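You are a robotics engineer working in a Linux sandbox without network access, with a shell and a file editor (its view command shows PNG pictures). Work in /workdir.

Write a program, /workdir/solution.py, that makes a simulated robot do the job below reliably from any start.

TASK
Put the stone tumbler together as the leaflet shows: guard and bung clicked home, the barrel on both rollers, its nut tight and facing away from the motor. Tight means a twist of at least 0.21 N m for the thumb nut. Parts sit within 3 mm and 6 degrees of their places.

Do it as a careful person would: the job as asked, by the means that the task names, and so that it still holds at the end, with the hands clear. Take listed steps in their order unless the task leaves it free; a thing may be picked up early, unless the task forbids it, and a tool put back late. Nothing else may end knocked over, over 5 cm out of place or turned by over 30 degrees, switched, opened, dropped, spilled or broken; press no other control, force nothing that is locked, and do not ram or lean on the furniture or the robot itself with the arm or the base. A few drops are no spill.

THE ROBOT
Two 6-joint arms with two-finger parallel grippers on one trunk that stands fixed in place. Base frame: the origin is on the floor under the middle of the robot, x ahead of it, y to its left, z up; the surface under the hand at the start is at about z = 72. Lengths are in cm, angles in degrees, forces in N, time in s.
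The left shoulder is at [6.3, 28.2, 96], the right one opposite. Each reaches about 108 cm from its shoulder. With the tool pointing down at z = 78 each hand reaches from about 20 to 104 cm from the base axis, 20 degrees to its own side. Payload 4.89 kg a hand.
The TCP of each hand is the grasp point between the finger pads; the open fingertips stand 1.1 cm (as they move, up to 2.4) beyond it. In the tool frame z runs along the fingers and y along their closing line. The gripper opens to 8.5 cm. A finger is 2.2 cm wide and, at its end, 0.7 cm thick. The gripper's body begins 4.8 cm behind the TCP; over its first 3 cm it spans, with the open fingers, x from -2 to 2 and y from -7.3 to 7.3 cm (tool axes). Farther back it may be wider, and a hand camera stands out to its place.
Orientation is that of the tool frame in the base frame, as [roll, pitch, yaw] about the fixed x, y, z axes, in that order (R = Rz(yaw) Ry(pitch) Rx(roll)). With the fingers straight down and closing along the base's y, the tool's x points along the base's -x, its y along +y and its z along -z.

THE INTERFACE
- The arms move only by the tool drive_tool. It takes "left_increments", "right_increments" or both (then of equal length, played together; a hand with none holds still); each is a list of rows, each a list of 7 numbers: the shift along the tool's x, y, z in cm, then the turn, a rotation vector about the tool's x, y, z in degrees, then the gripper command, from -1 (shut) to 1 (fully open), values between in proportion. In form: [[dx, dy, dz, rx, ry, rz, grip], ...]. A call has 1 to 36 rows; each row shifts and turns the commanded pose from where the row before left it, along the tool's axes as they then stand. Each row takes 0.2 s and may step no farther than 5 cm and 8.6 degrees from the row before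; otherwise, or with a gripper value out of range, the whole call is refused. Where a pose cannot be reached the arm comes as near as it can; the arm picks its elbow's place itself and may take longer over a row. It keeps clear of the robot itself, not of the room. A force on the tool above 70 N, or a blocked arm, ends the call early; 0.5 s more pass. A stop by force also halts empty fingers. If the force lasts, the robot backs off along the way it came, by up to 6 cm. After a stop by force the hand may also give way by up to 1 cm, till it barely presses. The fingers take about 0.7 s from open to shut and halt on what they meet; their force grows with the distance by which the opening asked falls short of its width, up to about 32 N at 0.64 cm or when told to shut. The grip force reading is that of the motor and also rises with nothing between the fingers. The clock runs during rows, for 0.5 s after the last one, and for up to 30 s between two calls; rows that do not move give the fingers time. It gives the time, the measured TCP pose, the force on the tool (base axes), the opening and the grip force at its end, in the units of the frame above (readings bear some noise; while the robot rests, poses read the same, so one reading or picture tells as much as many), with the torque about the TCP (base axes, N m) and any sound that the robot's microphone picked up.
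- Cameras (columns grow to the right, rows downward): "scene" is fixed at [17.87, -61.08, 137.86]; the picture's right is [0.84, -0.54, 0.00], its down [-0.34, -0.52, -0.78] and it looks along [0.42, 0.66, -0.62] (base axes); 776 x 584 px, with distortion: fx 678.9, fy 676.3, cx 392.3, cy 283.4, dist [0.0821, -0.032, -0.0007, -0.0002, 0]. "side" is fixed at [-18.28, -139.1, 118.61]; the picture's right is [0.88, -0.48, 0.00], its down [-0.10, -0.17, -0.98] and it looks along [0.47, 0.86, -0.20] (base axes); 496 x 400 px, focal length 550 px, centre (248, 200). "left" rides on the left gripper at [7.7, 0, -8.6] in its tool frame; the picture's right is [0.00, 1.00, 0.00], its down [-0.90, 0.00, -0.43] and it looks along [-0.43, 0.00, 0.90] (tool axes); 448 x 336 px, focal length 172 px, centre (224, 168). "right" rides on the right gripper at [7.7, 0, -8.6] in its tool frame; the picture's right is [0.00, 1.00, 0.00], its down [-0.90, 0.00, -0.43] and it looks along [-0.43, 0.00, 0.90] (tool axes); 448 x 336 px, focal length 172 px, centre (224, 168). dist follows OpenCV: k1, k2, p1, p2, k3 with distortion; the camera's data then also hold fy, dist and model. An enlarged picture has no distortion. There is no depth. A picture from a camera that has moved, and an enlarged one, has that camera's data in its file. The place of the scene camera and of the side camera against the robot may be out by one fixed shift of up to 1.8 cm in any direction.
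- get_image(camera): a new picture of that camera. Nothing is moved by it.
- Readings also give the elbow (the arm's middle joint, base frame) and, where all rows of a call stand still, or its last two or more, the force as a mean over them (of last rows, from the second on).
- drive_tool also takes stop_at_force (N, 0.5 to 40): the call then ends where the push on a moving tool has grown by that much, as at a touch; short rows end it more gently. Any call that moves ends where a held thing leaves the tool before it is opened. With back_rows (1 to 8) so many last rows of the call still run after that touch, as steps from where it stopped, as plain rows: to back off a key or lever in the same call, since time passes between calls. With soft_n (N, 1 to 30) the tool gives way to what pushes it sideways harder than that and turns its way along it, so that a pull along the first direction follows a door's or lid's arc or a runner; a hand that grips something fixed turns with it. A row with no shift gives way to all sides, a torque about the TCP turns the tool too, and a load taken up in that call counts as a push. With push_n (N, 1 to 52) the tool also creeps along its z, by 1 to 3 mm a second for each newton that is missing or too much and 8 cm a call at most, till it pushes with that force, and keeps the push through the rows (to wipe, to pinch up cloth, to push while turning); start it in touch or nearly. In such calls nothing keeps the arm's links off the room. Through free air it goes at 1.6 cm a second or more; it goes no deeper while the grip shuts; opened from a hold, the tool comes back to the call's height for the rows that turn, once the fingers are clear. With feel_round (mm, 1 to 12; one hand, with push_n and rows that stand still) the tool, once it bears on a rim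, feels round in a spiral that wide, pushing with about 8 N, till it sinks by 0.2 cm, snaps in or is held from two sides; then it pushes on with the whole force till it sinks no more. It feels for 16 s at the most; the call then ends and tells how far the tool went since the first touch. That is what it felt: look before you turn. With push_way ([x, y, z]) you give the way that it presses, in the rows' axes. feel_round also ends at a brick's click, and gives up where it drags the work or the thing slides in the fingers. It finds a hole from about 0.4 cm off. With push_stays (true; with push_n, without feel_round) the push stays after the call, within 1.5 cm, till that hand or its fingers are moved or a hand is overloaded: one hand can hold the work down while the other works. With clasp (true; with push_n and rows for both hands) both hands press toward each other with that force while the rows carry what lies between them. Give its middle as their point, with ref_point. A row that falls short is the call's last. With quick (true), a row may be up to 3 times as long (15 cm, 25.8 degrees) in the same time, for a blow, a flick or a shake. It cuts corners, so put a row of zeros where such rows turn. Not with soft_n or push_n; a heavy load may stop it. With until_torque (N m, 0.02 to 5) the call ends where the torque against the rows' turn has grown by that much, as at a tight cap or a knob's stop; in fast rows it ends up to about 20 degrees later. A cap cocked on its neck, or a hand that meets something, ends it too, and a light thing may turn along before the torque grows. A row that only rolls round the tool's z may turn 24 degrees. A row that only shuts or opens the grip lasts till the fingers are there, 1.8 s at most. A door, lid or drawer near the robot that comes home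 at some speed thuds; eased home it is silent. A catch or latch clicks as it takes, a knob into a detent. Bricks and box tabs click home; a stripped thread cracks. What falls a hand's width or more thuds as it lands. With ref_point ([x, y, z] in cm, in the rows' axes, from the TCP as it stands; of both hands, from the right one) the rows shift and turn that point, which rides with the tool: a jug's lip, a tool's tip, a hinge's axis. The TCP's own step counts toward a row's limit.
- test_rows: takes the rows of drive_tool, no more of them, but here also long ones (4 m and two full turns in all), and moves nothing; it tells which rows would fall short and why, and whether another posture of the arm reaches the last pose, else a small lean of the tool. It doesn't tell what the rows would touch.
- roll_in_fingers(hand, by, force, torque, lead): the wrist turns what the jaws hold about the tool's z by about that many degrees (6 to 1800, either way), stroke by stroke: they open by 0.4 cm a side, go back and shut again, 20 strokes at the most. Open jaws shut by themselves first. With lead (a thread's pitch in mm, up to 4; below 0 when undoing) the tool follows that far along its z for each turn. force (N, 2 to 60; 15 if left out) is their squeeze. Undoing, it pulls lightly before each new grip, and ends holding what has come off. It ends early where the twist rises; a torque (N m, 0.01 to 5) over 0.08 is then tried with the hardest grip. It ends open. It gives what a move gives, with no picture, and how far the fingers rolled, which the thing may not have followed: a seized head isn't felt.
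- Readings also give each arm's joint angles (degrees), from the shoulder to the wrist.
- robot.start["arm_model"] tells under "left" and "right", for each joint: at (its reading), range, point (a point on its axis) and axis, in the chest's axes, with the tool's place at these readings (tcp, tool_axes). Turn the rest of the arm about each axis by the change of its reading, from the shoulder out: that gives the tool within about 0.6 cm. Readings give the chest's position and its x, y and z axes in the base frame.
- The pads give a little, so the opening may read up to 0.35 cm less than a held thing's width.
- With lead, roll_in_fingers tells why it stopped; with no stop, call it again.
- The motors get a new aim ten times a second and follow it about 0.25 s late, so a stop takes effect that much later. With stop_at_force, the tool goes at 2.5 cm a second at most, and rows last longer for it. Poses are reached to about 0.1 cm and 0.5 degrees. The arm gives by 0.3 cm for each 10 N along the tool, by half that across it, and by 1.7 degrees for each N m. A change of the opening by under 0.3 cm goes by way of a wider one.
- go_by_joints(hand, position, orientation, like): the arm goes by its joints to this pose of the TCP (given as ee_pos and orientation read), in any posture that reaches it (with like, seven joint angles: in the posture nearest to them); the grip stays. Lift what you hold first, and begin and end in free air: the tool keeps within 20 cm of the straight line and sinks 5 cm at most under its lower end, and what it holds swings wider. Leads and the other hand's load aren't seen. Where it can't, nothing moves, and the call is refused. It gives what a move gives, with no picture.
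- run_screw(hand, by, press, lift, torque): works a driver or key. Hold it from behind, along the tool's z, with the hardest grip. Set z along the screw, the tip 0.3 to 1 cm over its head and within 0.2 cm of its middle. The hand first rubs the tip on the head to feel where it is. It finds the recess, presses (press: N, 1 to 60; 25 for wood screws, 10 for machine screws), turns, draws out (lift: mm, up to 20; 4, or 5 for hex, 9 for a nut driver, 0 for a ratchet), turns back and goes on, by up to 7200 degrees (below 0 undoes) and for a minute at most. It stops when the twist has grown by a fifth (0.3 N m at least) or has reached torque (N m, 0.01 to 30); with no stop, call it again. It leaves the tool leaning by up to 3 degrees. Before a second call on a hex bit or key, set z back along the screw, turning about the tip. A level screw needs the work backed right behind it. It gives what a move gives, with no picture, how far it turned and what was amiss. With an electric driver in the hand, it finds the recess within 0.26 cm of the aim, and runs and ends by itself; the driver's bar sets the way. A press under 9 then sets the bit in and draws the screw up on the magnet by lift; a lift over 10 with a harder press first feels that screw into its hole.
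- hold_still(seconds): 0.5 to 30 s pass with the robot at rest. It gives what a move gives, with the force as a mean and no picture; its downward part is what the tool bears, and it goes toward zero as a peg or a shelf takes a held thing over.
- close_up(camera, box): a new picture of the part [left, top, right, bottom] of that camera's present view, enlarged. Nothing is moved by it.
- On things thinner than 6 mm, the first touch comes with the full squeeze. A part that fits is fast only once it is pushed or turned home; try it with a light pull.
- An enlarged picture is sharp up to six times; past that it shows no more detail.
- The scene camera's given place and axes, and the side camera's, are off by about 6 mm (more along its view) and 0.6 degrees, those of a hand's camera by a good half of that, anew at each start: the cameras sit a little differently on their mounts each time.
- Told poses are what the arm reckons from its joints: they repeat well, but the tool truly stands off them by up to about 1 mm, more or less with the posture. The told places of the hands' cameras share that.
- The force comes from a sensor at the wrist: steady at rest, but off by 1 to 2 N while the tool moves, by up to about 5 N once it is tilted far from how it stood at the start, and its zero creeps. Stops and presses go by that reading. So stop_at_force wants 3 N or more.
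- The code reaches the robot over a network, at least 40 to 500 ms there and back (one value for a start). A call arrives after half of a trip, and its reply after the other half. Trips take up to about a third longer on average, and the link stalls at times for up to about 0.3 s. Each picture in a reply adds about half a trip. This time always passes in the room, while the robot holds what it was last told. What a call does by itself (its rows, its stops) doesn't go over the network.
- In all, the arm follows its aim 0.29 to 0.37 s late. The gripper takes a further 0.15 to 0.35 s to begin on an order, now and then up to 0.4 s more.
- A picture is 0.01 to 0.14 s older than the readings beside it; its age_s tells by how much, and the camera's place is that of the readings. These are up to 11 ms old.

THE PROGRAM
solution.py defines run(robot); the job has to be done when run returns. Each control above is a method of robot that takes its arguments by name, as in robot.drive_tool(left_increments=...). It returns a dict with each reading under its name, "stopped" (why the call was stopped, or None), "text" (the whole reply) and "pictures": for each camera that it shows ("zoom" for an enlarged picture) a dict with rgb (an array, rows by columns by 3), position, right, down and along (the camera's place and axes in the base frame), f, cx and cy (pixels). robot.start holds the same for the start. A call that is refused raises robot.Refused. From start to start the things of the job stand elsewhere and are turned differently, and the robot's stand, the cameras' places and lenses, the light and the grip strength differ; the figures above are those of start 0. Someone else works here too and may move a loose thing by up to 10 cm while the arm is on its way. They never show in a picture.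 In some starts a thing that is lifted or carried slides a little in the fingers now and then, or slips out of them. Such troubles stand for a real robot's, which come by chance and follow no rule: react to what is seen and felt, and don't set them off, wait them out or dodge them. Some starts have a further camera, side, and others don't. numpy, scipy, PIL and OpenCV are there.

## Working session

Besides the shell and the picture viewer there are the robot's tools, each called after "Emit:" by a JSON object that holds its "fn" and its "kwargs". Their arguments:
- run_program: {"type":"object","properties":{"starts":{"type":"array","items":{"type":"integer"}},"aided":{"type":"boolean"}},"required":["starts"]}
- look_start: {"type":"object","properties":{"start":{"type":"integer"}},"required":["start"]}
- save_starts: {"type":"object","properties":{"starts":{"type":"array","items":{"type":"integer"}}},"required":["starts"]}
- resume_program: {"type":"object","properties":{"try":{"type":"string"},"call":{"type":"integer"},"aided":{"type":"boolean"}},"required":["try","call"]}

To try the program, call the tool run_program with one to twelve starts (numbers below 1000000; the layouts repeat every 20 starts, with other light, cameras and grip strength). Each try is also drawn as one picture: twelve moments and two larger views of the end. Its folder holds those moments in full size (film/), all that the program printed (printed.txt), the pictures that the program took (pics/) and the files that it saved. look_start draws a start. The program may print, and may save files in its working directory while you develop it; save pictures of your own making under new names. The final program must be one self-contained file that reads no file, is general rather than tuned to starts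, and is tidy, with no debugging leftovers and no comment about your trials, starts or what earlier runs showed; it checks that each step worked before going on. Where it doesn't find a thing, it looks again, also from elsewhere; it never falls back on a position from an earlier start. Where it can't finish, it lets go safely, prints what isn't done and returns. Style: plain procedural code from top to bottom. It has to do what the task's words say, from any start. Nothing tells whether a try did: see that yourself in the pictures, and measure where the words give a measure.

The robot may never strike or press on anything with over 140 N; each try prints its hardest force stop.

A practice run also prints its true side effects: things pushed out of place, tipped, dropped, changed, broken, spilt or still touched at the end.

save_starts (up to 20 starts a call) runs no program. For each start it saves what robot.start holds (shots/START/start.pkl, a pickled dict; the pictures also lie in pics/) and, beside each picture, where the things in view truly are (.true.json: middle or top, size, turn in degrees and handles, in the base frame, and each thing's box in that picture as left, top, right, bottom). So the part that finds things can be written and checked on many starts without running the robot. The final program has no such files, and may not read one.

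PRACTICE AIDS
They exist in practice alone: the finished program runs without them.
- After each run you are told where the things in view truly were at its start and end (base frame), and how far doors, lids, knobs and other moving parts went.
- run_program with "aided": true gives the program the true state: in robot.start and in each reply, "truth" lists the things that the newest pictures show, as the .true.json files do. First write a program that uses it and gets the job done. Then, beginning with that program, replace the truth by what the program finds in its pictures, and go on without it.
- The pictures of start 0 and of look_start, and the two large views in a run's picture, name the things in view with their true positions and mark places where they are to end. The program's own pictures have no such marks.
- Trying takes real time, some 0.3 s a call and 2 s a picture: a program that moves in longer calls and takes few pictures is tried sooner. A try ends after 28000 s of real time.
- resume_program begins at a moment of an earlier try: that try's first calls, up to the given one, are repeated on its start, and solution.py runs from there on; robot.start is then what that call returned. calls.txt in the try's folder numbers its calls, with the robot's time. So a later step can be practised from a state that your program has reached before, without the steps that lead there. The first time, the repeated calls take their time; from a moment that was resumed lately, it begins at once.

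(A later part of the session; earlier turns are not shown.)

```bash
cd /workdir/w/src; cat d_vision.py e_finding.py
```

```text
# ---------------------------------------------------------------- pictures

def as_view(hand, picture):
    axes = Rotation.from_matrix(np.array([picture["right"], picture["down"], picture["along"]]).T).as_matrix()
    tones = cv2.GaussianBlur(np.sqrt(picture["rgb"].astype(np.float32) / 255), (0, 0), 0.9)
    return {"hand": hand, "rgb": picture["rgb"], "tones": tones, "told": (vec(*picture["position"]), axes),
            "f": picture["f"], "centre": vec(picture["cx"], picture["cy"]) - 0.5,
            "tool": tool(hand), "opening": opening(hand)}


def camera(view):
    """The camera's pose, with the measured error of its mount."""
    return compose(view["told"], state["mount_error"][view["hand"]])


def project(view, points):
    seen = local(camera(view), points)
    return view["centre"] + view["f"] * seen[..., :2] / np.maximum(seen[..., 2:], 0.1)


def onto_plane(view, pixels, z):
    eye, axes = camera(view)
    rays = np.c_[(pixels - view["centre"]) / view["f"], np.ones(len(pixels))] @ axes.T
    return eye + rays * (z - eye[2]) / np.minimum(rays[:, 2:], -1e-3)


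def look(hand, centre, radius):
    """An enlarged picture of a ball round a point."""
    wide = dict(state["wide_view"][hand], told=compose(tool(hand), state["mount"][hand]))
    height, width = wide["rgb"].shape[:2]
    around = np.vstack([EYE, -EYE]) @ camera(wide)[1].T
    pixels = project(wide, centre + radius * around)
    low, high = pixels.min(0), pixels.max(0)
    zoom = np.clip(min(vec(width, height) / (high - low)), 1.05, 6.0)
    half = vec(width, height) / zoom / 2
    middle = np.clip((low + high) / 2, half, vec(width, height) - half)
    box = [int(round(value)) for value in (*(middle - half), *(middle + half))]
    return as_view(hand, state["robot"].close_up(camera=hand, box=box)["pictures"]["zoom"])


def viewpoint(hand, target, distance, rotation, aside=0.0):
    """The tool pose that has the target at a distance, so many degrees from the camera's axis, away from the fingers."""
    eye, axes = state["mount"][hand]
    return target - rotation @ (eye + distance * axes @ turn(x=aside)[:, 2]), rotation


def visible_edges(form, pose, view, others=()):
    """The edge points that a view shows: their places, pixels and normals in the picture."""
    eye = camera(view)[0]
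    own_eye = local(pose, eye)
    edges = [form["edges"]]
    for radius, z0, z1 in form["outlines"]:
        spread = np.arccos(min(1.0, radius / max(np.hypot(*own_eye[:2]), 1e-6)))
        for a in np.arctan2(own_eye[1], own_eye[0]) + vec(-spread, spread)[:2 if spread > 0.5 else 0]:
            x, y = radius * np.cos(a), radius * np.sin(a)
            edges.append(line((x, y, z0), (x, y, z1), 6 + int(2 * (z1 - z0))))
    edges = np.vstack(edges)
    points = pose[0] + edges[:, :3] @ pose[1].T
    pixels = project(view, points)
    along = project(view, points + 0.01 * edges[:, 3:] @ pose[1].T) - pixels
    length = np.linalg.norm(along, axis=1)
    height, width = view["rgb"].shape[:2]
    shown = (pixels > 3).all(1) & (pixels < (width - 4, height - 4)).all(1) & (length > 0.25 * np.median(length))
    for solids, where in [(form["solids"], pose), (finger_solids(view["opening"]), view["tool"]), *others]:
        shown &= ~hidden(solids, local(where, points), local(where, eye))
    return points[shown], pixels[shown], along[shown][:, ::-1] * (1, -1) / length[shown, None]


def pixels_per_cm(view, point):
    return view["f"] / max(local(camera(view), point)[2], 1.0)


def sample(image, pixels):
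    pixels = pixels.astype(np.float32)
    return cv2.remap(image, pixels[..., 0], pixels[..., 1], cv2.INTER_LINEAR, borderMode=cv2.BORDER_REPLICATE)


def edge_offsets(view, pixels, normals, reach):
    """How far along its normal the picture's edge lies from each pixel, and how clear it is (0 to 1)."""
    steps = np.arange(-reach - 1, reach + 1.01, 0.5)
    across = pixels[:, None] + steps[None, :, None] * normals[:, None]
    sideways = (normals[:, ::-1] * (1, -1))[:, None]
    profile = sum(sample(view["tones"], across + k * sideways) for k in (-2, -1, 0, 1, 2)) / 5
    slope = np.linalg.norm(profile[:, 2:] - profile[:, :-2], axis=2)
    before, here, after = slope[:, :-2], slope[:, 1:-1], slope[:, 2:]
    steps = steps[2:-2]
    merit = np.minimum(here, 0.08) * np.exp(-0.5 * (steps / (0.6 * reach)) ** 2) * ((here >= before) & (here > after))
    best = np.arange(len(pixels)), merit.argmax(1)
    bend = np.minimum(before[best] - 2 * here[best] + after[best], -1e-9)
    offsets = steps[best[1]] + np.clip(0.25 * (before[best] - after[best]) / bend, -0.5, 0.5)
    return offsets, np.clip((here[best] - 0.008) / 0.025, 0, 1) * (merit[best] > 0)


def search(form, poses, shifts, view, step, others=()):
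    """Of all poses and shifts, the pose whose edges agree best with the picture's, and its score."""
    dx, dy = (cv2.Sobel(view["tones"], cv2.CV_32F, *order, scale=1 / 8) for order in ((1, 0), (0, 1)))
    xx, yy, xy = (dx * dx).sum(2), (dy * dy).sum(2), (dx * dy).sum(2)
    field = np.dstack([xx - yy, 2 * xy]) / (xx + yy + 0.025 ** 2)[..., None]
    field = cv2.GaussianBlur(field, (0, 0), max(0.5, 0.5 * step * pixels_per_cm(view, poses[0][0])))
    field[[0, -1]] = field[:, [0, -1]] = 0
    best = poses[0], -1.0
    for pose in poses:
        points, _, normals = visible_edges(form, pose, view, others)
        if len(points) < 12:
            continue
        wanted = np.c_[normals[:, 0] ** 2 - normals[:, 1] ** 2, 2 * normals[:, 0] * normals[:, 1]]
        scores = (sample(field, project(view, points[None] + shifts[:, None])) * wanted).sum(2).mean(1)
        if scores.max() > best[1]:
            best = shifted(pose, shifts[scores.argmax()]), float(scores.max())
    return best


def grid(step, *spans):
    """Shifts on a grid; each span is the vector out to which it goes, both ways."""
    shifts = np.zeros((1, 3))
    for span in spans:
        count = int(np.ceil(np.linalg.norm(span) / step))
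        shifts = (shifts[:, None] + np.linspace(-1, 1, 2 * count + 1)[None, :, None] * span).reshape(-1, 3)
    return shifts


def fit(form, pose, views, leeway, axes=EYE, reach=0.25, others=(), mount_leeway=None):
    """Fits a shape's edges to the pictures. Gives the pose and the share of edge points that agree.

    leeway is how far the pose is expected to be off: three shifts and three turns, in the given axes.
    With mount_leeway the error of the camera's mount is fitted too.
    """
    hand = views[0]["hand"]
    stiffness = 1 / np.maximum(np.r_[leeway, mount_leeway or np.zeros(6)], 1e-6) ** 2
    total, agreeing = np.zeros(12), 0.0
    for narrowing in (1, 1, 0.7, 0.5, 0.5, 0.35, 0.35, 0.35):
        slopes, gaps, weights, scales = [], [], [], []
        for view in views:
            points, pixels, normals = visible_edges(form, pose, view, others)
            if len(points) == 0:
                continue
            eye, lens = camera(view)
            seen = (points - eye) @ lens
            zoom = view["f"] / seen[:, 2]
            offsets, clear = edge_offsets(view, pixels, normals, max(2.5, reach * narrowing * np.median(zoom)))
            pull = np.c_[normals, -(normals * seen[:, :2]).sum(1) / seen[:, 2]]
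            world = pull @ lens.T
            slopes.append(np.c_[world @ axes, np.radians(np.cross(points - pose[0], world)) @ axes,
                                -pull, -np.radians(np.cross(seen, pull))])
            gaps.append(offsets / zoom)
            weights.append(clear)
            scales.append(np.maximum(0.25 * reach * narrowing, 0.7 / zoom))
        if sum(map(len, gaps)) < 12:
            return pose, 0.0
        slopes, gaps, weights, scales = map(np.concatenate, (slopes, gaps, weights, scales))
        change = np.zeros(12)
        for _ in range(5):
            trust = weights / (1 + ((gaps - slopes @ change) / scales) ** 2) / (5 * scales) ** 2
            change = np.linalg.solve(slopes.T @ (slopes * trust[:, None]) + np.diag(stiffness),
                                     slopes.T @ (trust * gaps) - stiffness * total)
        total += change
        pose = pose[0] + axes @ change[:3], turn(*axes @ change[3:6]) @ pose[1]
        if mount_leeway:
            state["mount_error"][hand] = compose(state["mount_error"][hand], (change[6:9], turn(*change[9:])))
        agreeing = np.mean((weights > 0.3) & (abs(gaps - slopes @ change) < np.maximum(0.045, 1.5 * scales)))
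    return pose, float(agreeing)


# ---------------------------------------------------------------- finding things

# A colour is given against the table's, as bounds on the logarithms of red over green, green over blue and green.
WOOD = (-0.06, 0.15), (-0.06, 0.25), (-1.2, 0.6)
DARK = (-0.3, -0.07), (-0.3, -0.07), (-2, -0.3)
# Each thing's colour, with the height and the radius of the patch that has it.
PATCHES = {"frame": (((-2, -0.28), (-2, -0.2), (-2, 2)), 3.0, 6.5),
           "barrel": (((0.28, 2), (-0.4, 0.22), (-3, 1)), 5.0, 4.0),
           "guard": (((0.15, 2), (0.26, 2), (-2, 2)), 3.5, 2.0),
           "lid": (((-0.3, -0.08), (-0.3, -0.08), (0.2, 2)), 1.2, 3.8),
           "nut": (((-0.15, 0.3), (0.3, 2), (-1, 2)), 1.2, 1.3),
           "bung": (DARK, 1.0, 3.4),
           **dict.fromkeys(ROLLERS, (DARK, 2.5, 1.0)),
           **dict.fromkeys(BLOCKS, (((-0.24, -0.055), (-0.16, 0.08), (-0.4, 2)), 1.6, 1.1))}
# The ways in which each part may rest, the usual one first, with the span of yaws that look different.
RESTS = {"barrel": [(EYE, 1), (turn(y=90), 360)], "lid": [(EYE, 1)], "nut": [(EYE, 1), (turn(y=90), 180)],
         "bung": [(EYE, 1), (turn(y=145.4), 360)],
         "guard": [(rotation, 360) for rotation in (EYE, turn(x=90), turn(x=-90), turn(y=90), turn(y=-90))],
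         **dict.fromkeys(ROLLERS, [(turn(y=90), 180)]),
         **dict.fromkeys(BLOCKS, [(EYE, 180), (turn(x=90), 360), (turn(y=90), 360), (turn(x=180), 180)])}
CELL = 0.4
GROUND = np.dstack(np.meshgrid(np.arange(18, 116, CELL), np.arange(-60, 76, CELL), TABLE_Z, indexing="ij"))


def tints(view):
    logs = np.log(cv2.GaussianBlur(view["rgb"].astype(np.float32), (0, 0), 1.0) + 4)
    return np.dstack([logs[..., 0] - logs[..., 1], logs[..., 1] - logs[..., 2], logs[..., 1]])


def coloured(view, bounds):
    """Marks the pixels whose colour lies within the bounds."""
    low, high = np.array(bounds).T + state["table_tint"][view["hand"]]
    found = tints(view)
    return ((found > low) & (found < high)).all(2).astype(np.float32)


def screens(*but):
    """All known things, as what may hide something."""
    return [(FORMS[name]["solids"], pose) for name, pose in state["poses"].items() if name not in but]


def colour_map(bounds, height, views, others=()):
    """For each cell of the ground, the share of the views that show the colour at a height, off the other things."""
    ground = GROUND + height * UP
    votes, looks = np.zeros((2, *ground.shape[:2]), np.float32)
    for view in views:
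        pixels, eye = project(view, ground), camera(view)[0]
        shown = ((pixels > 0) & (pixels < vec(*view["rgb"].shape[1::-1]) - 1)).all(2)
        shown[shown] = ~hidden(finger_solids(view["opening"]), local(view["tool"], ground[shown]),
                               local(view["tool"], eye), -0.3)
        suits = shown & (sample(coloured(view, bounds), pixels) > 0.5)
        behind = eye + (ground - eye) * (eye[2] - TABLE_Z) / (eye[2] - TABLE_Z - height)
        for solids, where in others:
            suits[suits] = ~hidden(solids, local(where, behind[suits]), local(where, eye), -0.4)
        weight = shown / np.sum((ground - eye) ** 2, 2) ** 3
        votes, looks = votes + suits * weight, looks + weight
    return (votes / np.maximum(looks, 1e-20)).astype(np.float32)


def likely_places(name, views, may_be_on=("cradle",)):
    """The places whose colour suits a thing and that no other known thing explains, the best first."""
    bounds, height, radius = PATCHES[name]
    disc = cv2.getStructuringElement(cv2.MORPH_ELLIPSE, (2 * round(radius / CELL) + 1,) * 2).astype(np.float32)
    scores = cv2.filter2D(colour_map(bounds, height, views, screens(name, *may_be_on)), -1, disc / disc.sum())
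    if name in ROLLERS:
        scores = scores * cv2.GaussianBlur(scores, (0, 0), 4 / CELL) * 4
    corner = state["poses"]["walls"][0]
    scores *= (GROUND[..., 0] > state["table_edge"] + 1) & (GROUND[..., :2] < corner[:2] - 2).all(2)
    scores = cv2.GaussianBlur(scores, (0, 0), 1.5) * np.clip((GROUND[..., 1] + 62) / 18, 0, 1)
    places = []
    while scores.max() > 0.15 and len(places) < 6:
        places.append(GROUND[np.unravel_index(scores.argmax(), scores.shape)])
        scores[np.linalg.norm(GROUND - places[-1], axis=2) < max(3.0, 1.8 * radius)] = 0
    return places


def find_walls(views):
    """The table ends where its colour does; ahead and to the left there are walls."""
    wood = colour_map(WOOD, 0, views)
    xs, ys = GROUND[:, 0, 0], GROUND[0, :, 1]
    ahead = wood[:, (ys > -50) & (ys < 50)].mean(1) > 0.25
    aside = wood[(xs > 40) & (xs < 80)].mean(0) > 0.5
    state["poses"]["walls"] = vec(xs[ahead].max(), ys[aside].max(), TABLE_Z), EYE
    state["table_edge"] = xs[ahead].min()


def find_leaflet(views):
    """The leaflet stands behind the frame; its front edge and sides are where the table's colour ends."""
    guess = state["poses"]["frame"][0] + vec(16, 0, 0)
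    view = min(views, key=lambda view: np.linalg.norm(project(view, guess) - vec(*view["rgb"].shape[1::-1]) / 2))
    wood = cv2.GaussianBlur(cv2.morphologyEx(coloured(view, WOOD), cv2.MORPH_OPEN, np.ones((5, 5))), (0, 0), 1.0)
    poses = [(guess, turn(z=angle) @ turn(y=LEAFLET_LEAN)) for angle in range(-8, 9)]
    pose, score = search(LEAFLET, poses, grid(0.4, vec(8, 0, 0), vec(0, 18, 0)), dict(view, tones=np.dstack([wood] * 3)), 0.4)
    note("leaflet", pose[0], heading(pose[1][:, 1]) - 90, score)
    if score > 0.25:
        state["poses"]["leaflet"] = pose


def overview():
    """Pictures of the whole table from above."""
    views = []
    stations = [(42, 114, 0), (58, 113, -3), (72, 110, -10)]
    for hand, y, row in (("right", -32, stations), ("left", 0, stations), ("left", 32, stations[::-1])):
        for x, z, lean in row:
            travel(hand, (vec(x, y, z), turn(y=lean) @ DOWN))
            height, width = state["wide_view"][hand]["rgb"].shape[:2]
            box = [round(0.19 * width), 0, round(0.81 * width), round(0.62 * height)]
            views.append(as_view(hand, state["robot"].close_up(camera=hand, box=box)["pictures"]["zoom"]))
    return views


def vantage(hand, target, distance, yaw, lean):
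    """A tool pose in reach from which the camera sees a target, turned as little as may be from the yaw; or None."""
    for more in (0, 30, -30, 60, -60, 90, -90, 135, -135):
        pose = viewpoint(hand, target, distance, turn(z=yaw + more) @ turn(y=lean) @ DOWN, 11)
        if reaches(hand, pose) and clearance(placed(pose, hand_skin(opening(hand)))) > 1.5:
            return pose
    return None


def hover(place, distance, hands=HANDS):
    """Brings a camera over a place, and tells whose it is."""
    for hand in sorted(hands, key=lambda hand: (hand == "left") == (place[1] < -8)):
        for lean in (0, -15, -30):
            pose = vantage(hand, place, distance, 0, lean)
            if pose:
                travel(hand, pose)
                return hand
    return None


def frame_for(hand):
    """The frame's pose, at the table's height as this arm reckons it."""
    position, rotation = state["poses"]["frame"]
    return vec(*position[:2], state["table"][hand]), rotation


def move_frame(pose):
    """Sets the frame's pose, and carries along the parts that sit in it."""
    state["poses"]["frame"] = pose
    for name in state["fitted"]:
        state["poses"][name] = compose(pose, PLACES[name])


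def locate_frame(slack, spin):
    """Measures the frame with its blocks from above, within a shift and a turn of where it was. Tells whether it is there."""
    middle = placed(state["poses"]["frame"], vec(0, ROLLER_Y, RIM_Z))
    hand = hover(middle, 28 + slack)
    if hand is None:
        return False
    spots = [PLACES[name][0] for name in BLOCKS if name in state["fitted"]]
    form = shape(FRAME["solids"] + [solid + np.repeat(spot, 2) for spot in spots for solid in BLOCK["solids"]],
                 [FRAME["edges"]] + [BLOCK["edges"] + np.r_[spot, 0, 0, 0] for spot in spots])
    frame, others, view = frame_for(hand), screens("frame", *BLOCKS), look(hand, middle, 9.5 + slack)
    step = 0.08 + 0.025 * slack
    poses = [(frame[0], turn(z=angle) @ frame[1]) for angle in np.arange(-spin, spin, 8 * step)]
    pose, _ = search(form, poses, grid(step, slack * EYE[0], slack * EYE[1]), view, step, others)
    pose, share = fit(form, pose, [view], [1, 1, 0, 0, 0, 3], others=others, reach=0.3)
    note("frame located", pose[0] - frame[0], turn_between(frame[1], pose[1]), share, show=(form, pose, view))
    if share > 0.5:
        move_frame(pose)
    return share > 0.5


def find_frame(views):
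    for place in likely_places("frame", views, state["fitted"])[:3]:
        move_frame((place + vec(0, 4, 0), EYE))
        if locate_frame(5.0, 24):
            return True
    return False


def calibrate(hand):
    """Measures how the hand's camera really sits, and where the frame is for this arm, from the sockets."""
    frame = state["poses"]["frame"]
    middle, end = placed(frame, vec(0, ROLLER_Y, RIM_Z)), placed(frame, vec(0, SOCKETS[2][1], RIM_Z))
    views, marks = [], []
    for target, radius, distance, yaw, lean in ((middle, 10.5, 28, 0, 0), (end, 5.5, 18, 0, 0), (end, 5.5, 18, 90, 0),
                                                (end, 5.5, 24, 40, -28), (end, 5.5, 18, -90, 0), (end, 5.5, 22, -60, 28)):
        pose = vantage(hand, target, distance, yaw, lean)
        if pose is None:
            continue
        travel(hand, pose)
        view = look(hand, target, radius)
        pose, _ = search(FRAME, [frame], grid(0.1, vec(2, 0, 0), vec(0, 2, 0)), view, 0.1)
        pose, share = fit(FRAME, pose, [view], [1, 1, 1, 0.5, 0.5, 1], reach=0.2)
        note("calibration view", pose[0] - frame[0], share)
        if share > 0.5:
            points, pixels, _ = visible_edges(FRAME, pose, view)
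            views.append(view)
            marks.append((local(pose, points), pixels))
    if len(views) < 4:
        raise Trouble(f"the {hand} camera does not make out the sockets")

    def misses(x):
        state["mount_error"][hand] = x[:3], turn(*x[3:6])
        pose = frame[0] + x[6:9], turn(z=x[9]) @ frame[1]
        return np.concatenate([(project(view, placed(pose, points)) - pixels).ravel() / pixels_per_cm(view, end)
                               for view, (points, pixels) in zip(views, marks)] + [0.1 * x[:6]])

    x = least_squares(misses, np.zeros(10)).x
    misses(x)
    pose, share = fit(FRAME, (frame[0] + x[6:9], turn(z=x[9]) @ frame[1]), views, [1, 1, 1, 0, 0, 3],
                      reach=0.2, mount_leeway=[0.5] * 6)
    note("calibrated", hand, pose[0], heading(pose[1][:, 0]), share, state["mount_error"][hand][0])
    state["poses"]["frame"], state["table"][hand] = pose, pose[0][2]


def sight_frame(view):
    """Corrects the frame's place by the sockets that a view shows. Tells whether the view bears that place out."""
    frame, others = frame_for(view["hand"]), screens("frame")
    if len(visible_edges(FRAME, frame, view, others)[0]) < 30:
        return True
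    pose, share = fit(FRAME, frame, [view], [0.2, 0.2, 0, 0, 0, 0], others=others)
    note("frame", pose[0] - frame[0], share, show=(FRAME, pose, view))
    if share > 0.5:
        state["poses"]["frame"] = pose
    return share > 0.35


def resting_poses(form, rest, place):
    """The poses, for all yaws, in which a shape rests in one way with its middle over a place."""
    rotation, span = rest
    origin = -vec(*(rotation @ form["middle"])[:2], (form["skin"] @ rotation[2]).min())
    return [(place + turn(z=yaw) @ origin, turn(z=yaw) @ rotation) for yaw in np.arange(0, span, min(6, 18 / form["radius"]))]


def outline_of(name):
    """Both rollers are matched without the gear."""
    return PLAIN if name in ROLLERS else FORMS[name]


def as_roller(name, pose, views):
    """A roller's pose with x down and any gear at +z, or None if it is the other roller."""
    along = pose[1][:, 2]
    level = np.cross(UP, along) / np.linalg.norm(np.cross(UP, along))
    ends = [(pose[0], np.c_[np.cross(level, along), way * level, way * along]) for way in (1, -1)]
    shares = [fit(GEAR, end, views, [0.05] * 3 + [0] * 3)[1] for end in ends]
    note("gear", vec(*shares))
    return ends[np.argmax(shares)] if (max(shares) > 0.28) == (name == "geared roller") else None


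def match(name, view, poses, slack):
    """The pose of a part that lies about as one of the poses has it, or None if the picture does not show that."""
    form, others = outline_of(name), screens(name, "cradle")
    step = 0.08 + 0.04 * slack
    pose, score = search(form, poses, grid(step, slack * EYE[0], slack * EYE[1]), view, step, others)
    turns = name in BLOCKS + ["guard"] or abs(pose[1][2, 2]) < 0.95
    pose, share = fit(form, pose, [view], [1, 1, 0.03, 0, 0, 5 * turns], others=others)
    note("match", name, pose[0], wrapped(heading(pose[1][:, 1]) - 90), score, share, show=(form, pose, view))
    return pose if score > 0.12 and share > 0.65 else None


def match_anyhow(name, views, place, slack):
    """The pose of a part that may have toppled, lean or lie on something, from two views; or None."""
    form, others = outline_of(name), screens(name, "cradle")
    step = 0.08 + 0.04 * slack
    leans = grid(2, vec(0, 30, 0)) if name in ROLLERS else grid(10, vec(30, 0, 0), vec(0, 30, 0))
    options = []
    for rest in RESTS[name]:
        flat, _ = search(form, resting_poses(form, rest, place), grid(step, slack * EYE[0], slack * EYE[1]), views[0], step)
        pose, share = fit(form, flat, views, [1, 1, 0.03, 0, 0, 5 * (rest[1] > 1)], others=others)
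        options.append((share, share, pose))
        middle, yaw = placed(flat, form["middle"]), flat[1] @ rest[0].T
        ray = camera(views[0])[0] - middle
        tilts = [yaw @ turn(*lean) @ yaw.T for lean in leans]
        pose, _ = search(form, [(middle + tilt @ (flat[0] - middle), tilt @ flat[1]) for tilt in tilts],
                         np.outer(np.arange(0, 8, step), ray / ray[2]), views[1], step)
        pose, _ = fit(form, pose, views, [1, 1, 1, 10, 10, 10], others=others, reach=0.5)
        pose, share = fit(form, pose, views, [1, 1, 1, 10, 10, 10], others=others)
        options.append((share - 0.08, share, pose))
    _, share, pose = max(options, key=lambda option: option[0])
    note("anyhow", name, placed(pose, form["middle"]), angle_between(pose[1][:, 2], UP), vec(*[option[1] for option in options]),
         show=(form, pose, views[0]))
    note("  second", show=(form, pose, views[1]))
    return pose if share > 0.6 else None


def still_there(hand, name, slack):
    """Measures a part again where it was. Tells whether it is still there."""
    view = look(hand, middle_of(name), FORMS[name]["radius"] + slack)
    pose = match(name, view, [state["poses"][name]], slack)
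    state["poses"][name] = pose or state["poses"][name]
    return bool(pose)


def find(name, views, anyhow=False):
    """Examines the likely places that the views show. Tells whether the part was found."""
    form, slack = outline_of(name), 4.0 if name in ROLLERS else 2.0
    for place in likely_places(name, views, ("cradle", "frame") if anyhow else ("cradle",)):
        middle, distance = place + PATCHES[name][1] * UP, 28 + form["radius"]
        hand = hover(place, distance)
        if hand is None:
            continue
        place = vec(*place[:2], state["table"][hand])
        seen = [look(hand, middle, form["radius"] + slack + 0.5)]
        aside = anyhow and vantage(hand, middle, distance, 70 if hand == "right" else -70, -20)
        if aside:
            travel(hand, aside)
            seen.append(look(hand, middle + 2 * UP, form["radius"] + slack + 1.5))
            pose = match_anyhow(name, seen, place, slack)
        else:
            pose = match(name, seen[0], resting_poses(form, RESTS[name][0], place + (name in ROLLERS) * 1.37 * UP), slack)
        if pose and name in ROLLERS:
            pose = as_roller(name, pose, seen)
        if pose:
            state["poses"][name] = pose
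            return True
    return False


def look_for(name):
    """Looks for a part again, however it lies: round where it last was, then over the whole table."""
    if name in state["poses"]:
        place = vec(*middle_of(name)[:2], TABLE_Z)
        del state["poses"][name]
        hand = hover(place, 36)
        if hand and find(name, [look(hand, place, 18)], True):
            return
    if not find(name, overview(), True):
        raise Trouble(f"the {name} is not to be seen")


def survey():
    """Finds the table, the frame, the leaflet and the parts, and calibrates both cameras."""
    views = overview()
    for hand in HANDS:
        seen = np.vstack([tints(view).reshape(-1, 3)[::7] for view in views if view["hand"] == hand])
        state["table_tint"][hand] = np.median(seen, axis=0)
    find_walls(views)
    if not find_frame(views) and not find_frame(overview()):
        raise Trouble("the frame is not to be seen")
    find_leaflet(views)
    for hand in HANDS[::-1]:
        calibrate(hand)
    for name in PARTS:
        find(name, views)
    if all(name in state["poses"] for name in ROLLERS):
        (first, axes), (second, _) = (state["poses"][name] for name in ROLLERS)
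        state["poses"]["cradle"] = vec(*(first + second)[:2] / 2, TABLE_Z), turn(z=heading(axes[:, 1]))
```

```bash
cd /workdir/w/src; cat f_handling.py g_steps.py
```

```text
# ---------------------------------------------------------------- picking up

SPARES = 1.8, 1.0   # how much wider than a part the fingers come down: where there is room, and where there is little
# Where a part may be pinched with a tilted hand: the height on its axis, the yaw of the closing line and the width.
PINCHES = {"barrel": [(10.3, 0, 7.78)], "bung": [(0.95, 0, 7.76)], "lid": [(2.4, 0, 3.56)], "nut": [(1.4, 0, 2.9)],
           "guard": [(3.5, 90, 6.2), (4.4, 0, 2.9)], **dict.fromkeys(BLOCKS, [(1.6, 90, 2.4), (1.6, 0, 1.6)])}


def grips(name):
    """The tool poses, in a part's axes, in which it may be held, each with the width between the fingers."""
    if name in BLOCKS:
        return [((vec(0, 0, 1.1 + fingertip(width)), turn(z=yaw) @ DOWN), width)
                for yaw, width in ((90, 2.4), (-90, 2.4), (0, 1.6), (180, 1.6))]
    if name in ROLLERS:
        return [((vec(0.8 - fingertip(2.2), 0, 0), turn(y=90) @ turn(z=yaw)), 2.2) for yaw in (0, 180)]
    if name == "guard":
        return [((vec(0, -0.26, 5.05 + fingertip(1.6)), turn(z=yaw) @ DOWN), 1.6) for yaw in (90, -90)]
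    aside, tips, width = {"barrel": (-4.05, 6.4, 0.9), "bung": (0, 1.17, 1.8), "lid": (0, 1.3, 3.56), "nut": (0, 0.45, 2.9)}[name]
    return [(compose((np.zeros(3), turn(z=yaw)), (vec(0, aside, tips + fingertip(width)), DOWN)), width)
            for yaw in range(0, 360, 15)]


def tilted_grips(name):
    """Grips from all round a part's closing lines, for a part that has toppled or is hemmed in."""
    if name in ROLLERS:
        return [((vec(0, 0, along) + (0.6 - fingertip(2.2)) * axes[:, 2], axes), 2.2) for along in (-4, -2, 0, 2, 4)
                for about in (-30, -15, 0, 15, 30) for axes in (turn(z=about) @ turn(y=90) @ turn(z=yaw) for yaw in (0, 180))]
    return [(ahead((height * UP, turn(z=yaw + half) @ DOWN @ turn(y=tilt)), depth - fingertip(width)), width)
            for height, yaw, width in PINCHES[name] for half in (0, 180)
            for tilt in range(-180, 180, 15) for depth in (0.9, 0.45, 0.1)]


def off_table(pose, width, table):
    """Tells whether the hand keeps off the table: the fingers just, and the rest well."""
    points = hand_skin(width)
    return (placed(pose, points)[:, 2] - np.where(points[:, 2] < -3, 1.2, 0.15)).min() > table


def landing(name, in_hand, width):
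    """The tool pose that sets a held part on the origin as nearly upright as may be, and by how much it then leans."""
    upright = in_hand[1] @ RESTS[name][0][0][2]
    tilt = heading((-upright[2], upright[0]))
    for lean in (0, 45, 145) if name == "bung" else (0, 90, 180):
        rotation = DOWN @ turn(y=tilt - np.copysign(lean, tilt))
        points = placed(in_hand, FORMS[name]["skin"]) @ rotation.T
        pose = -vec(*points.mean(0)[:2], points[:, 2].min()), rotation
        if rotation[2, 2] < -0.3 and off_table(pose, width, -0.3):
            return pose, lean
    return None, None


def choose_grip(name, hands, candidates, goal=None):
    """The hand, grip and width that leave the most room at the part and at its goal, and the opening; or None."""
    ends = [state["poses"][name]] + ([goal] if goal else [])
    worth = []
    for grip, width in candidates:
        pose = compose(ends[0], grip)
        if pose[1][2, 2] < -0.3 and off_table(pose, width, min(state["table"].values()) - 0.1):
            lean = landing(name, inverse(grip), width)[1]
            cover = -local(grip, FORMS[name]["middle"])[2] + fingertip(width)
            missed = sum(np.linalg.norm(turn_between(pose[1], axes)) < 10 for axes in state["missed"])
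            if lean is not None and (width < 1 or distance_to(FORMS[name]["solids"], placed(grip, hand_skin(width + 0.3))).min() > 0):
                worth.append((0.1 * width + 0.4 * cover - pose[1][2, 2] - lean / 45 - 0.3 * missed, grip, width))
    for spare in SPARES:
        options = []
        for rank, hand in enumerate(hands):
            for merit, grip, width in worth:
                tools = [compose(end, grip) for end in ends]
                if all(reaches(hand, pose) and reaches(hand, ahead(pose, -12)) for pose in tools):
                    wide = min(width + spare, 8.5)
                    room = min(clearance(placed(pose, hand_skin(wide)), [name]) for pose in tools)
                    strain = max(abs(arm_at(hand, pose)["roll"]) for pose in tools) / 1000
                    if room > spare / 6:
                        options.append((merit + min(room, 1.0) - strain - 0.3 * rank, hand, grip, width, wide))
        if options:
            return max(options, key=lambda option: option[0])[1:]
    return None


def pick_up(name, hand, grip, width, wide):
    """Takes a part and lifts it, looking again on the way down. Tells whether it has it."""
    set_opening(hand, max(wide, 6.0))
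    travel(hand, ahead(compose(state["poses"][name], grip), -12))
    if not still_there(hand, name, 1.0):
        return False
    move(hand, ahead(compose(state["poses"][name], grip), -5))
    if not still_there(hand, name, 0.4):
        return False
    pose = compose(state["poses"][name], grip)
    set_opening(hand, wide)
    move(hand, ahead(pose, -5))
    if feel_to(hand, pose, 6.0, 0.5) < 0.4:
        move(hand, pose, exact=True)
        set_opening(hand, 0)
        note("gripped", name, opening(hand), width, state["readings"][hand + "_finger_force"], angle_between(pose[1][:, 2], -UP))
        if -0.4 < opening(hand) - width < 0.35:
            state["held"][hand] = name, compose(inverse(tool(hand)), state["poses"][name])
            move(hand, shifted(tool(hand), 3 * UP), pace=1.0)
            return True
    state["missed"].append(pose[1])
    let_go(hand, wide)
    return False


def held_pose(form, pose, views, level):
    """The simplest of these that the pictures bear out: the part has stayed, slid out, slid anyhow, or swung."""
    pads, axes = ahead(views[0]["tool"], 1.7)
    x, y, z = axes.T
    swings = [(pads + swing @ (pose[0] - pads), swing @ pose[1]) for swing in (turn(*y * a) for a in range(-30, 31, 3))]
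    anyhow = grid(0.1, 1.4 * x, 0.1 * y, 1.4 * z)
    options = []
    for doubt, poses, shifts, leeway in ((0.0, [pose], grid(0.1), [0.3, 0.3, 0, 0.3, 0.3, 0.3]),
                                         (0.03, [pose], grid(0.1, 1.6 * z), [0.04, 0.3, 0.3, 0.3, 0.3, 0.3]),
                                         (0.06, [pose], anyhow, [0.3, 0.3, 0.3, 0.3, 0.3, 0.3]),
                                         (0.12, swings, anyhow, [0.3, 0.3, 0.3, 0.5, 5, 0.5]))[2 * level:]:
        for start in [pose] + [search(form, poses, shifts, view, 0.1)[0] for view in views]:
            found, share = fit(form, start, views, leeway, axes)
            options.append((share - doubt, share, found))
    note("options", vec(*[option[1] for option in options]))
    return max(options, key=lambda option: option[0])[:0:-1]


def measure_held(hand):
    """Advances by 2.5 cm and measures how the part sits between the fingers, against two backgrounds."""
    name, in_hand = state["held"][hand]
    form = FORMS[name]
    first = look(hand, middle_of(name), form["radius"] + 1.0)
    move(hand, ahead(tool(hand), 2.5), pace=1.5)
    first.update(told=compose(tool(hand), compose(inverse(first["tool"]), first["told"])), tool=tool(hand))
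    views = [look(hand, middle_of(name), form["radius"] + 1.0), first]
    pose, share = held_pose(form, state["poses"][name], views, tool(hand)[1][2, 2] > -0.5)
    note("held", name, local(tool(hand), pose[0]) - in_hand[0], in_hand[1] @ turn_between(state["poses"][name][1], pose[1]), share,
         show=(form, pose, views[0]))
    if share < 0.45:
        raise Trouble(f"the {name} is not to be made out between the fingers")
    state["poses"][name] = pose
    state["held"][hand] = name, compose(inverse(tool(hand)), pose)


def tool_for(hand, pose):
    """The tool pose that puts the held part at a pose."""
    return compose(pose, inverse(state["held"][hand][1]))


def free_places(name, hand):
    """Places on the table that both hands reach, by the room round them and their nearness."""
    places = GROUND[::5, ::5].reshape(-1, 3)
    room = np.min([distance_to(solids, local(where, places + UP)) for solids, where in screens(name)]
                  + [places[:, 0] - state["table_edge"] + 4, places[:, 1] + 52], axis=0)
    wish = np.minimum(room - FORMS[name]["radius"], 8) - 0.02 * np.linalg.norm(places - tool(hand)[0], axis=1)
    for index in np.argsort(-wish):
        if room[index] > FORMS[name]["radius"] + 2 and all(
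                reaches(either, (places[index] + lift * UP, DOWN)) for either in HANDS for lift in (3, 20)):
            yield vec(*places[index, :2], state["table"][hand])


def set_down(hand):
    """Stands the held part on a free place, as nearly upright as the grip allows."""
    name, in_hand = state["held"][hand]
    width = round(opening(hand), 1)
    over_origin = landing(name, in_hand, width)[0] or (vec(0, 0, 4), DOWN)
    for place in free_places(name, hand):
        for yaw in (0, 45, -45, 90, -90, 135, -135):
            pose = compose((place, turn(z=yaw)), over_origin)
            if (all(reaches(hand, near) for near in (pose, ahead(pose, -6), shifted(pose, 16 * UP)))
                    and clearance(placed(pose, hand_skin(width + SPARES[0])), [name]) > 1.5
                    and clearance(arm_at(hand, pose)["joints"], [name], 7.0) > 6.5):
                travel(hand, shifted(pose, 2.5 * UP))
                feel_to(hand, shifted(pose, -0.5 * UP), 3.5, 0.12)
                note("set down", name, tool(hand)[0] - pose[0], angle_between(pose[1][:, 2], -UP), yaw)
                let_go(hand, width + SPARES[0])
                return
    raise Trouble(f"there is no free place for the {name}")


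def put_aside(name):
    """Moves a part to a free place, righting it if it has toppled. Tells whether there was room to grip it."""
    choice = choose_grip(name, HANDS, grips(name)) or choose_grip(name, HANDS, tilted_grips(name))
    if choice and pick_up(name, *choice):
        set_down(choice[0])
    if choice:
        look_for(name)
    return bool(choice)


def loose_parts():
    return [name for name in PARTS if name in state["poses"] and name not in state["fitted"]]


def fetch(name, hands, goal=None):
    """Picks a part up in a grip that suits its goal, if need be by way of a free place. Tells with which hand."""
    state["missed"] = []
    if name not in state["poses"]:
        look_for(name)
    for _ in range(8):
        choice = choose_grip(name, hands, grips(name), goal)
        if choice and pick_up(name, *choice):
            return choice[0]
        if choice:
            look_for(name)
        elif not put_aside(name):
            neighbours = sorted(loose_parts(), key=lambda other: np.linalg.norm(middle_of(other) - middle_of(name)))
            if not any(put_aside(other) for other in neighbours[1:3]):
                raise Trouble(f"there is no room to grip the {name}")
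    raise Trouble(f"the {name} could not be picked up")


# ---------------------------------------------------------------- the parts that go in from above

def place_of(name, hand="left"):
    return compose(frame_for(hand), PLACES[name])


def line_up(name, height, radius):
    """Fetches a part and holds it over its place. Gives the hand and the tool pose that has the part home."""
    hand = fetch(name, HANDS, place_of(name))
    travel(hand, shifted(tool_for(hand, place_of(name, hand)), (height + 2.5) * UP))
    measure_held(hand)
    if not sight_frame(look(hand, place_of(name, hand)[0] + 0.7 * UP, radius)):
        raise Trouble("the frame is not where it was")
    return hand, tool_for(hand, place_of(name, hand))


def short_of(hand, home):
    return -local(home, tool(hand)[0])[2]


def feel_home(hand, home, push, pace=0.1):
    """Feels the held part into its place, searching round where it meets a rim. Tells whether it got there."""
    for _ in range(3):
        feel_to(hand, ahead(tool(hand), short_of(hand, home) + 0.5), 4.0, pace)
        note("lowered", local(home, tool(hand)[0]))
        if short_of(hand, home) > 0.35:
            drive(hand, still(5), push_n=push, feel_round=4)
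            note("felt", local(home, tool(hand)[0]))
        if short_of(hand, home) <= 0.35:
            return True
    return False


def click_home(hand, home):
    """Feels the held part into its place and presses harder and harder till it clicks. Tells whether it is fast."""
    clicks = state["clicks"]
    if not feel_home(hand, home, 8) and state["clicks"] == clicks:
        return False
    for options in ({"push_n": 8}, {"push_n": 12}, {"push_n": 12, "feel_round": 3}, {"push_n": 20}):
        if state["clicks"] == clicks:
            drive(hand, still(6), **options)
    return state["clicks"] > clicks or holds_fast(hand)


def holds_fast(hand):
    """Tells whether the held part resists a light pull."""
    drive(hand, still(5), push_n=1)
    return feel_to(hand, ahead(tool(hand), -0.6), 3.5, 0.05) > 0.2


def check_seat(hand, name):
    """Lets go of a part and looks whether it sits in its place."""
    let_go(hand, opening(hand) + 1.5, 3)
    set_opening(hand, 6.5)
    back_off(hand, 6)
    state["poses"][name], views = place_of(name, hand), []
    for yaw in (60, -60, None):
        views.append(look(hand, middle_of(name), FORMS[name]["radius"] + 1.5))
        sight_frame(views[-1])
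        place = place_of(name, hand)
        pose, share = fit(FORMS[name], place, views, [0.3, 0.3, 0.1, 1, 1, 1], others=screens(name), reach=0.4)
        note("seat", name, pose[0] - place[0], turn_between(place[1], pose[1]), share, show=(FORMS[name], pose, views[-1]))
        if share > 0.55 and np.linalg.norm(pose[0] - place[0]) < 0.26:
            return
        aside = yaw and vantage(hand, middle_of(name), 24, yaw, -10)
        if aside:
            travel(hand, aside)
    raise Trouble(f"the {name} does not sit in its place")


def fit_block(name):
    hand, home = line_up(name, 4.8, 2.8)
    move(hand, shifted(home, 1.1 * UP), exact=True)
    if not feel_home(hand, home, 10, 0.08):
        raise Trouble(f"{name} does not go into its socket")
    drive(hand, still(6), push_n=10)
    check_seat(hand, name)


def fit_roller(name):
    hand, home = line_up(name, 6.0, 10)
    move(hand, shifted(home, 2.5 * UP), exact=True)
    if not feel_home(hand, home, 6):
        raise Trouble(f"the {name} does not go into its bearings")
    check_seat(hand, name)


def fit_guard(name):
    """The guard ends close by the motor, so it keeps off it till it is past the motor's top."""
    hand, home = line_up(name, 8.3, 7)
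    off_motor = -state["poses"]["frame"][1][:, 1]
    home = shifted(home, 0.08 * off_motor)
    move(hand, shifted(home, 7.2 * UP + 0.3 * off_motor), exact=True)
    if feel_to(hand, shifted(home, 5.5 * UP + 0.3 * off_motor), 4.0, 0.15) < 0.4:
        move(hand, shifted(home, 5.5 * UP), exact=True)
    if not click_home(hand, home):
        raise Trouble("the guard does not click home")
    check_seat(hand, name)
```

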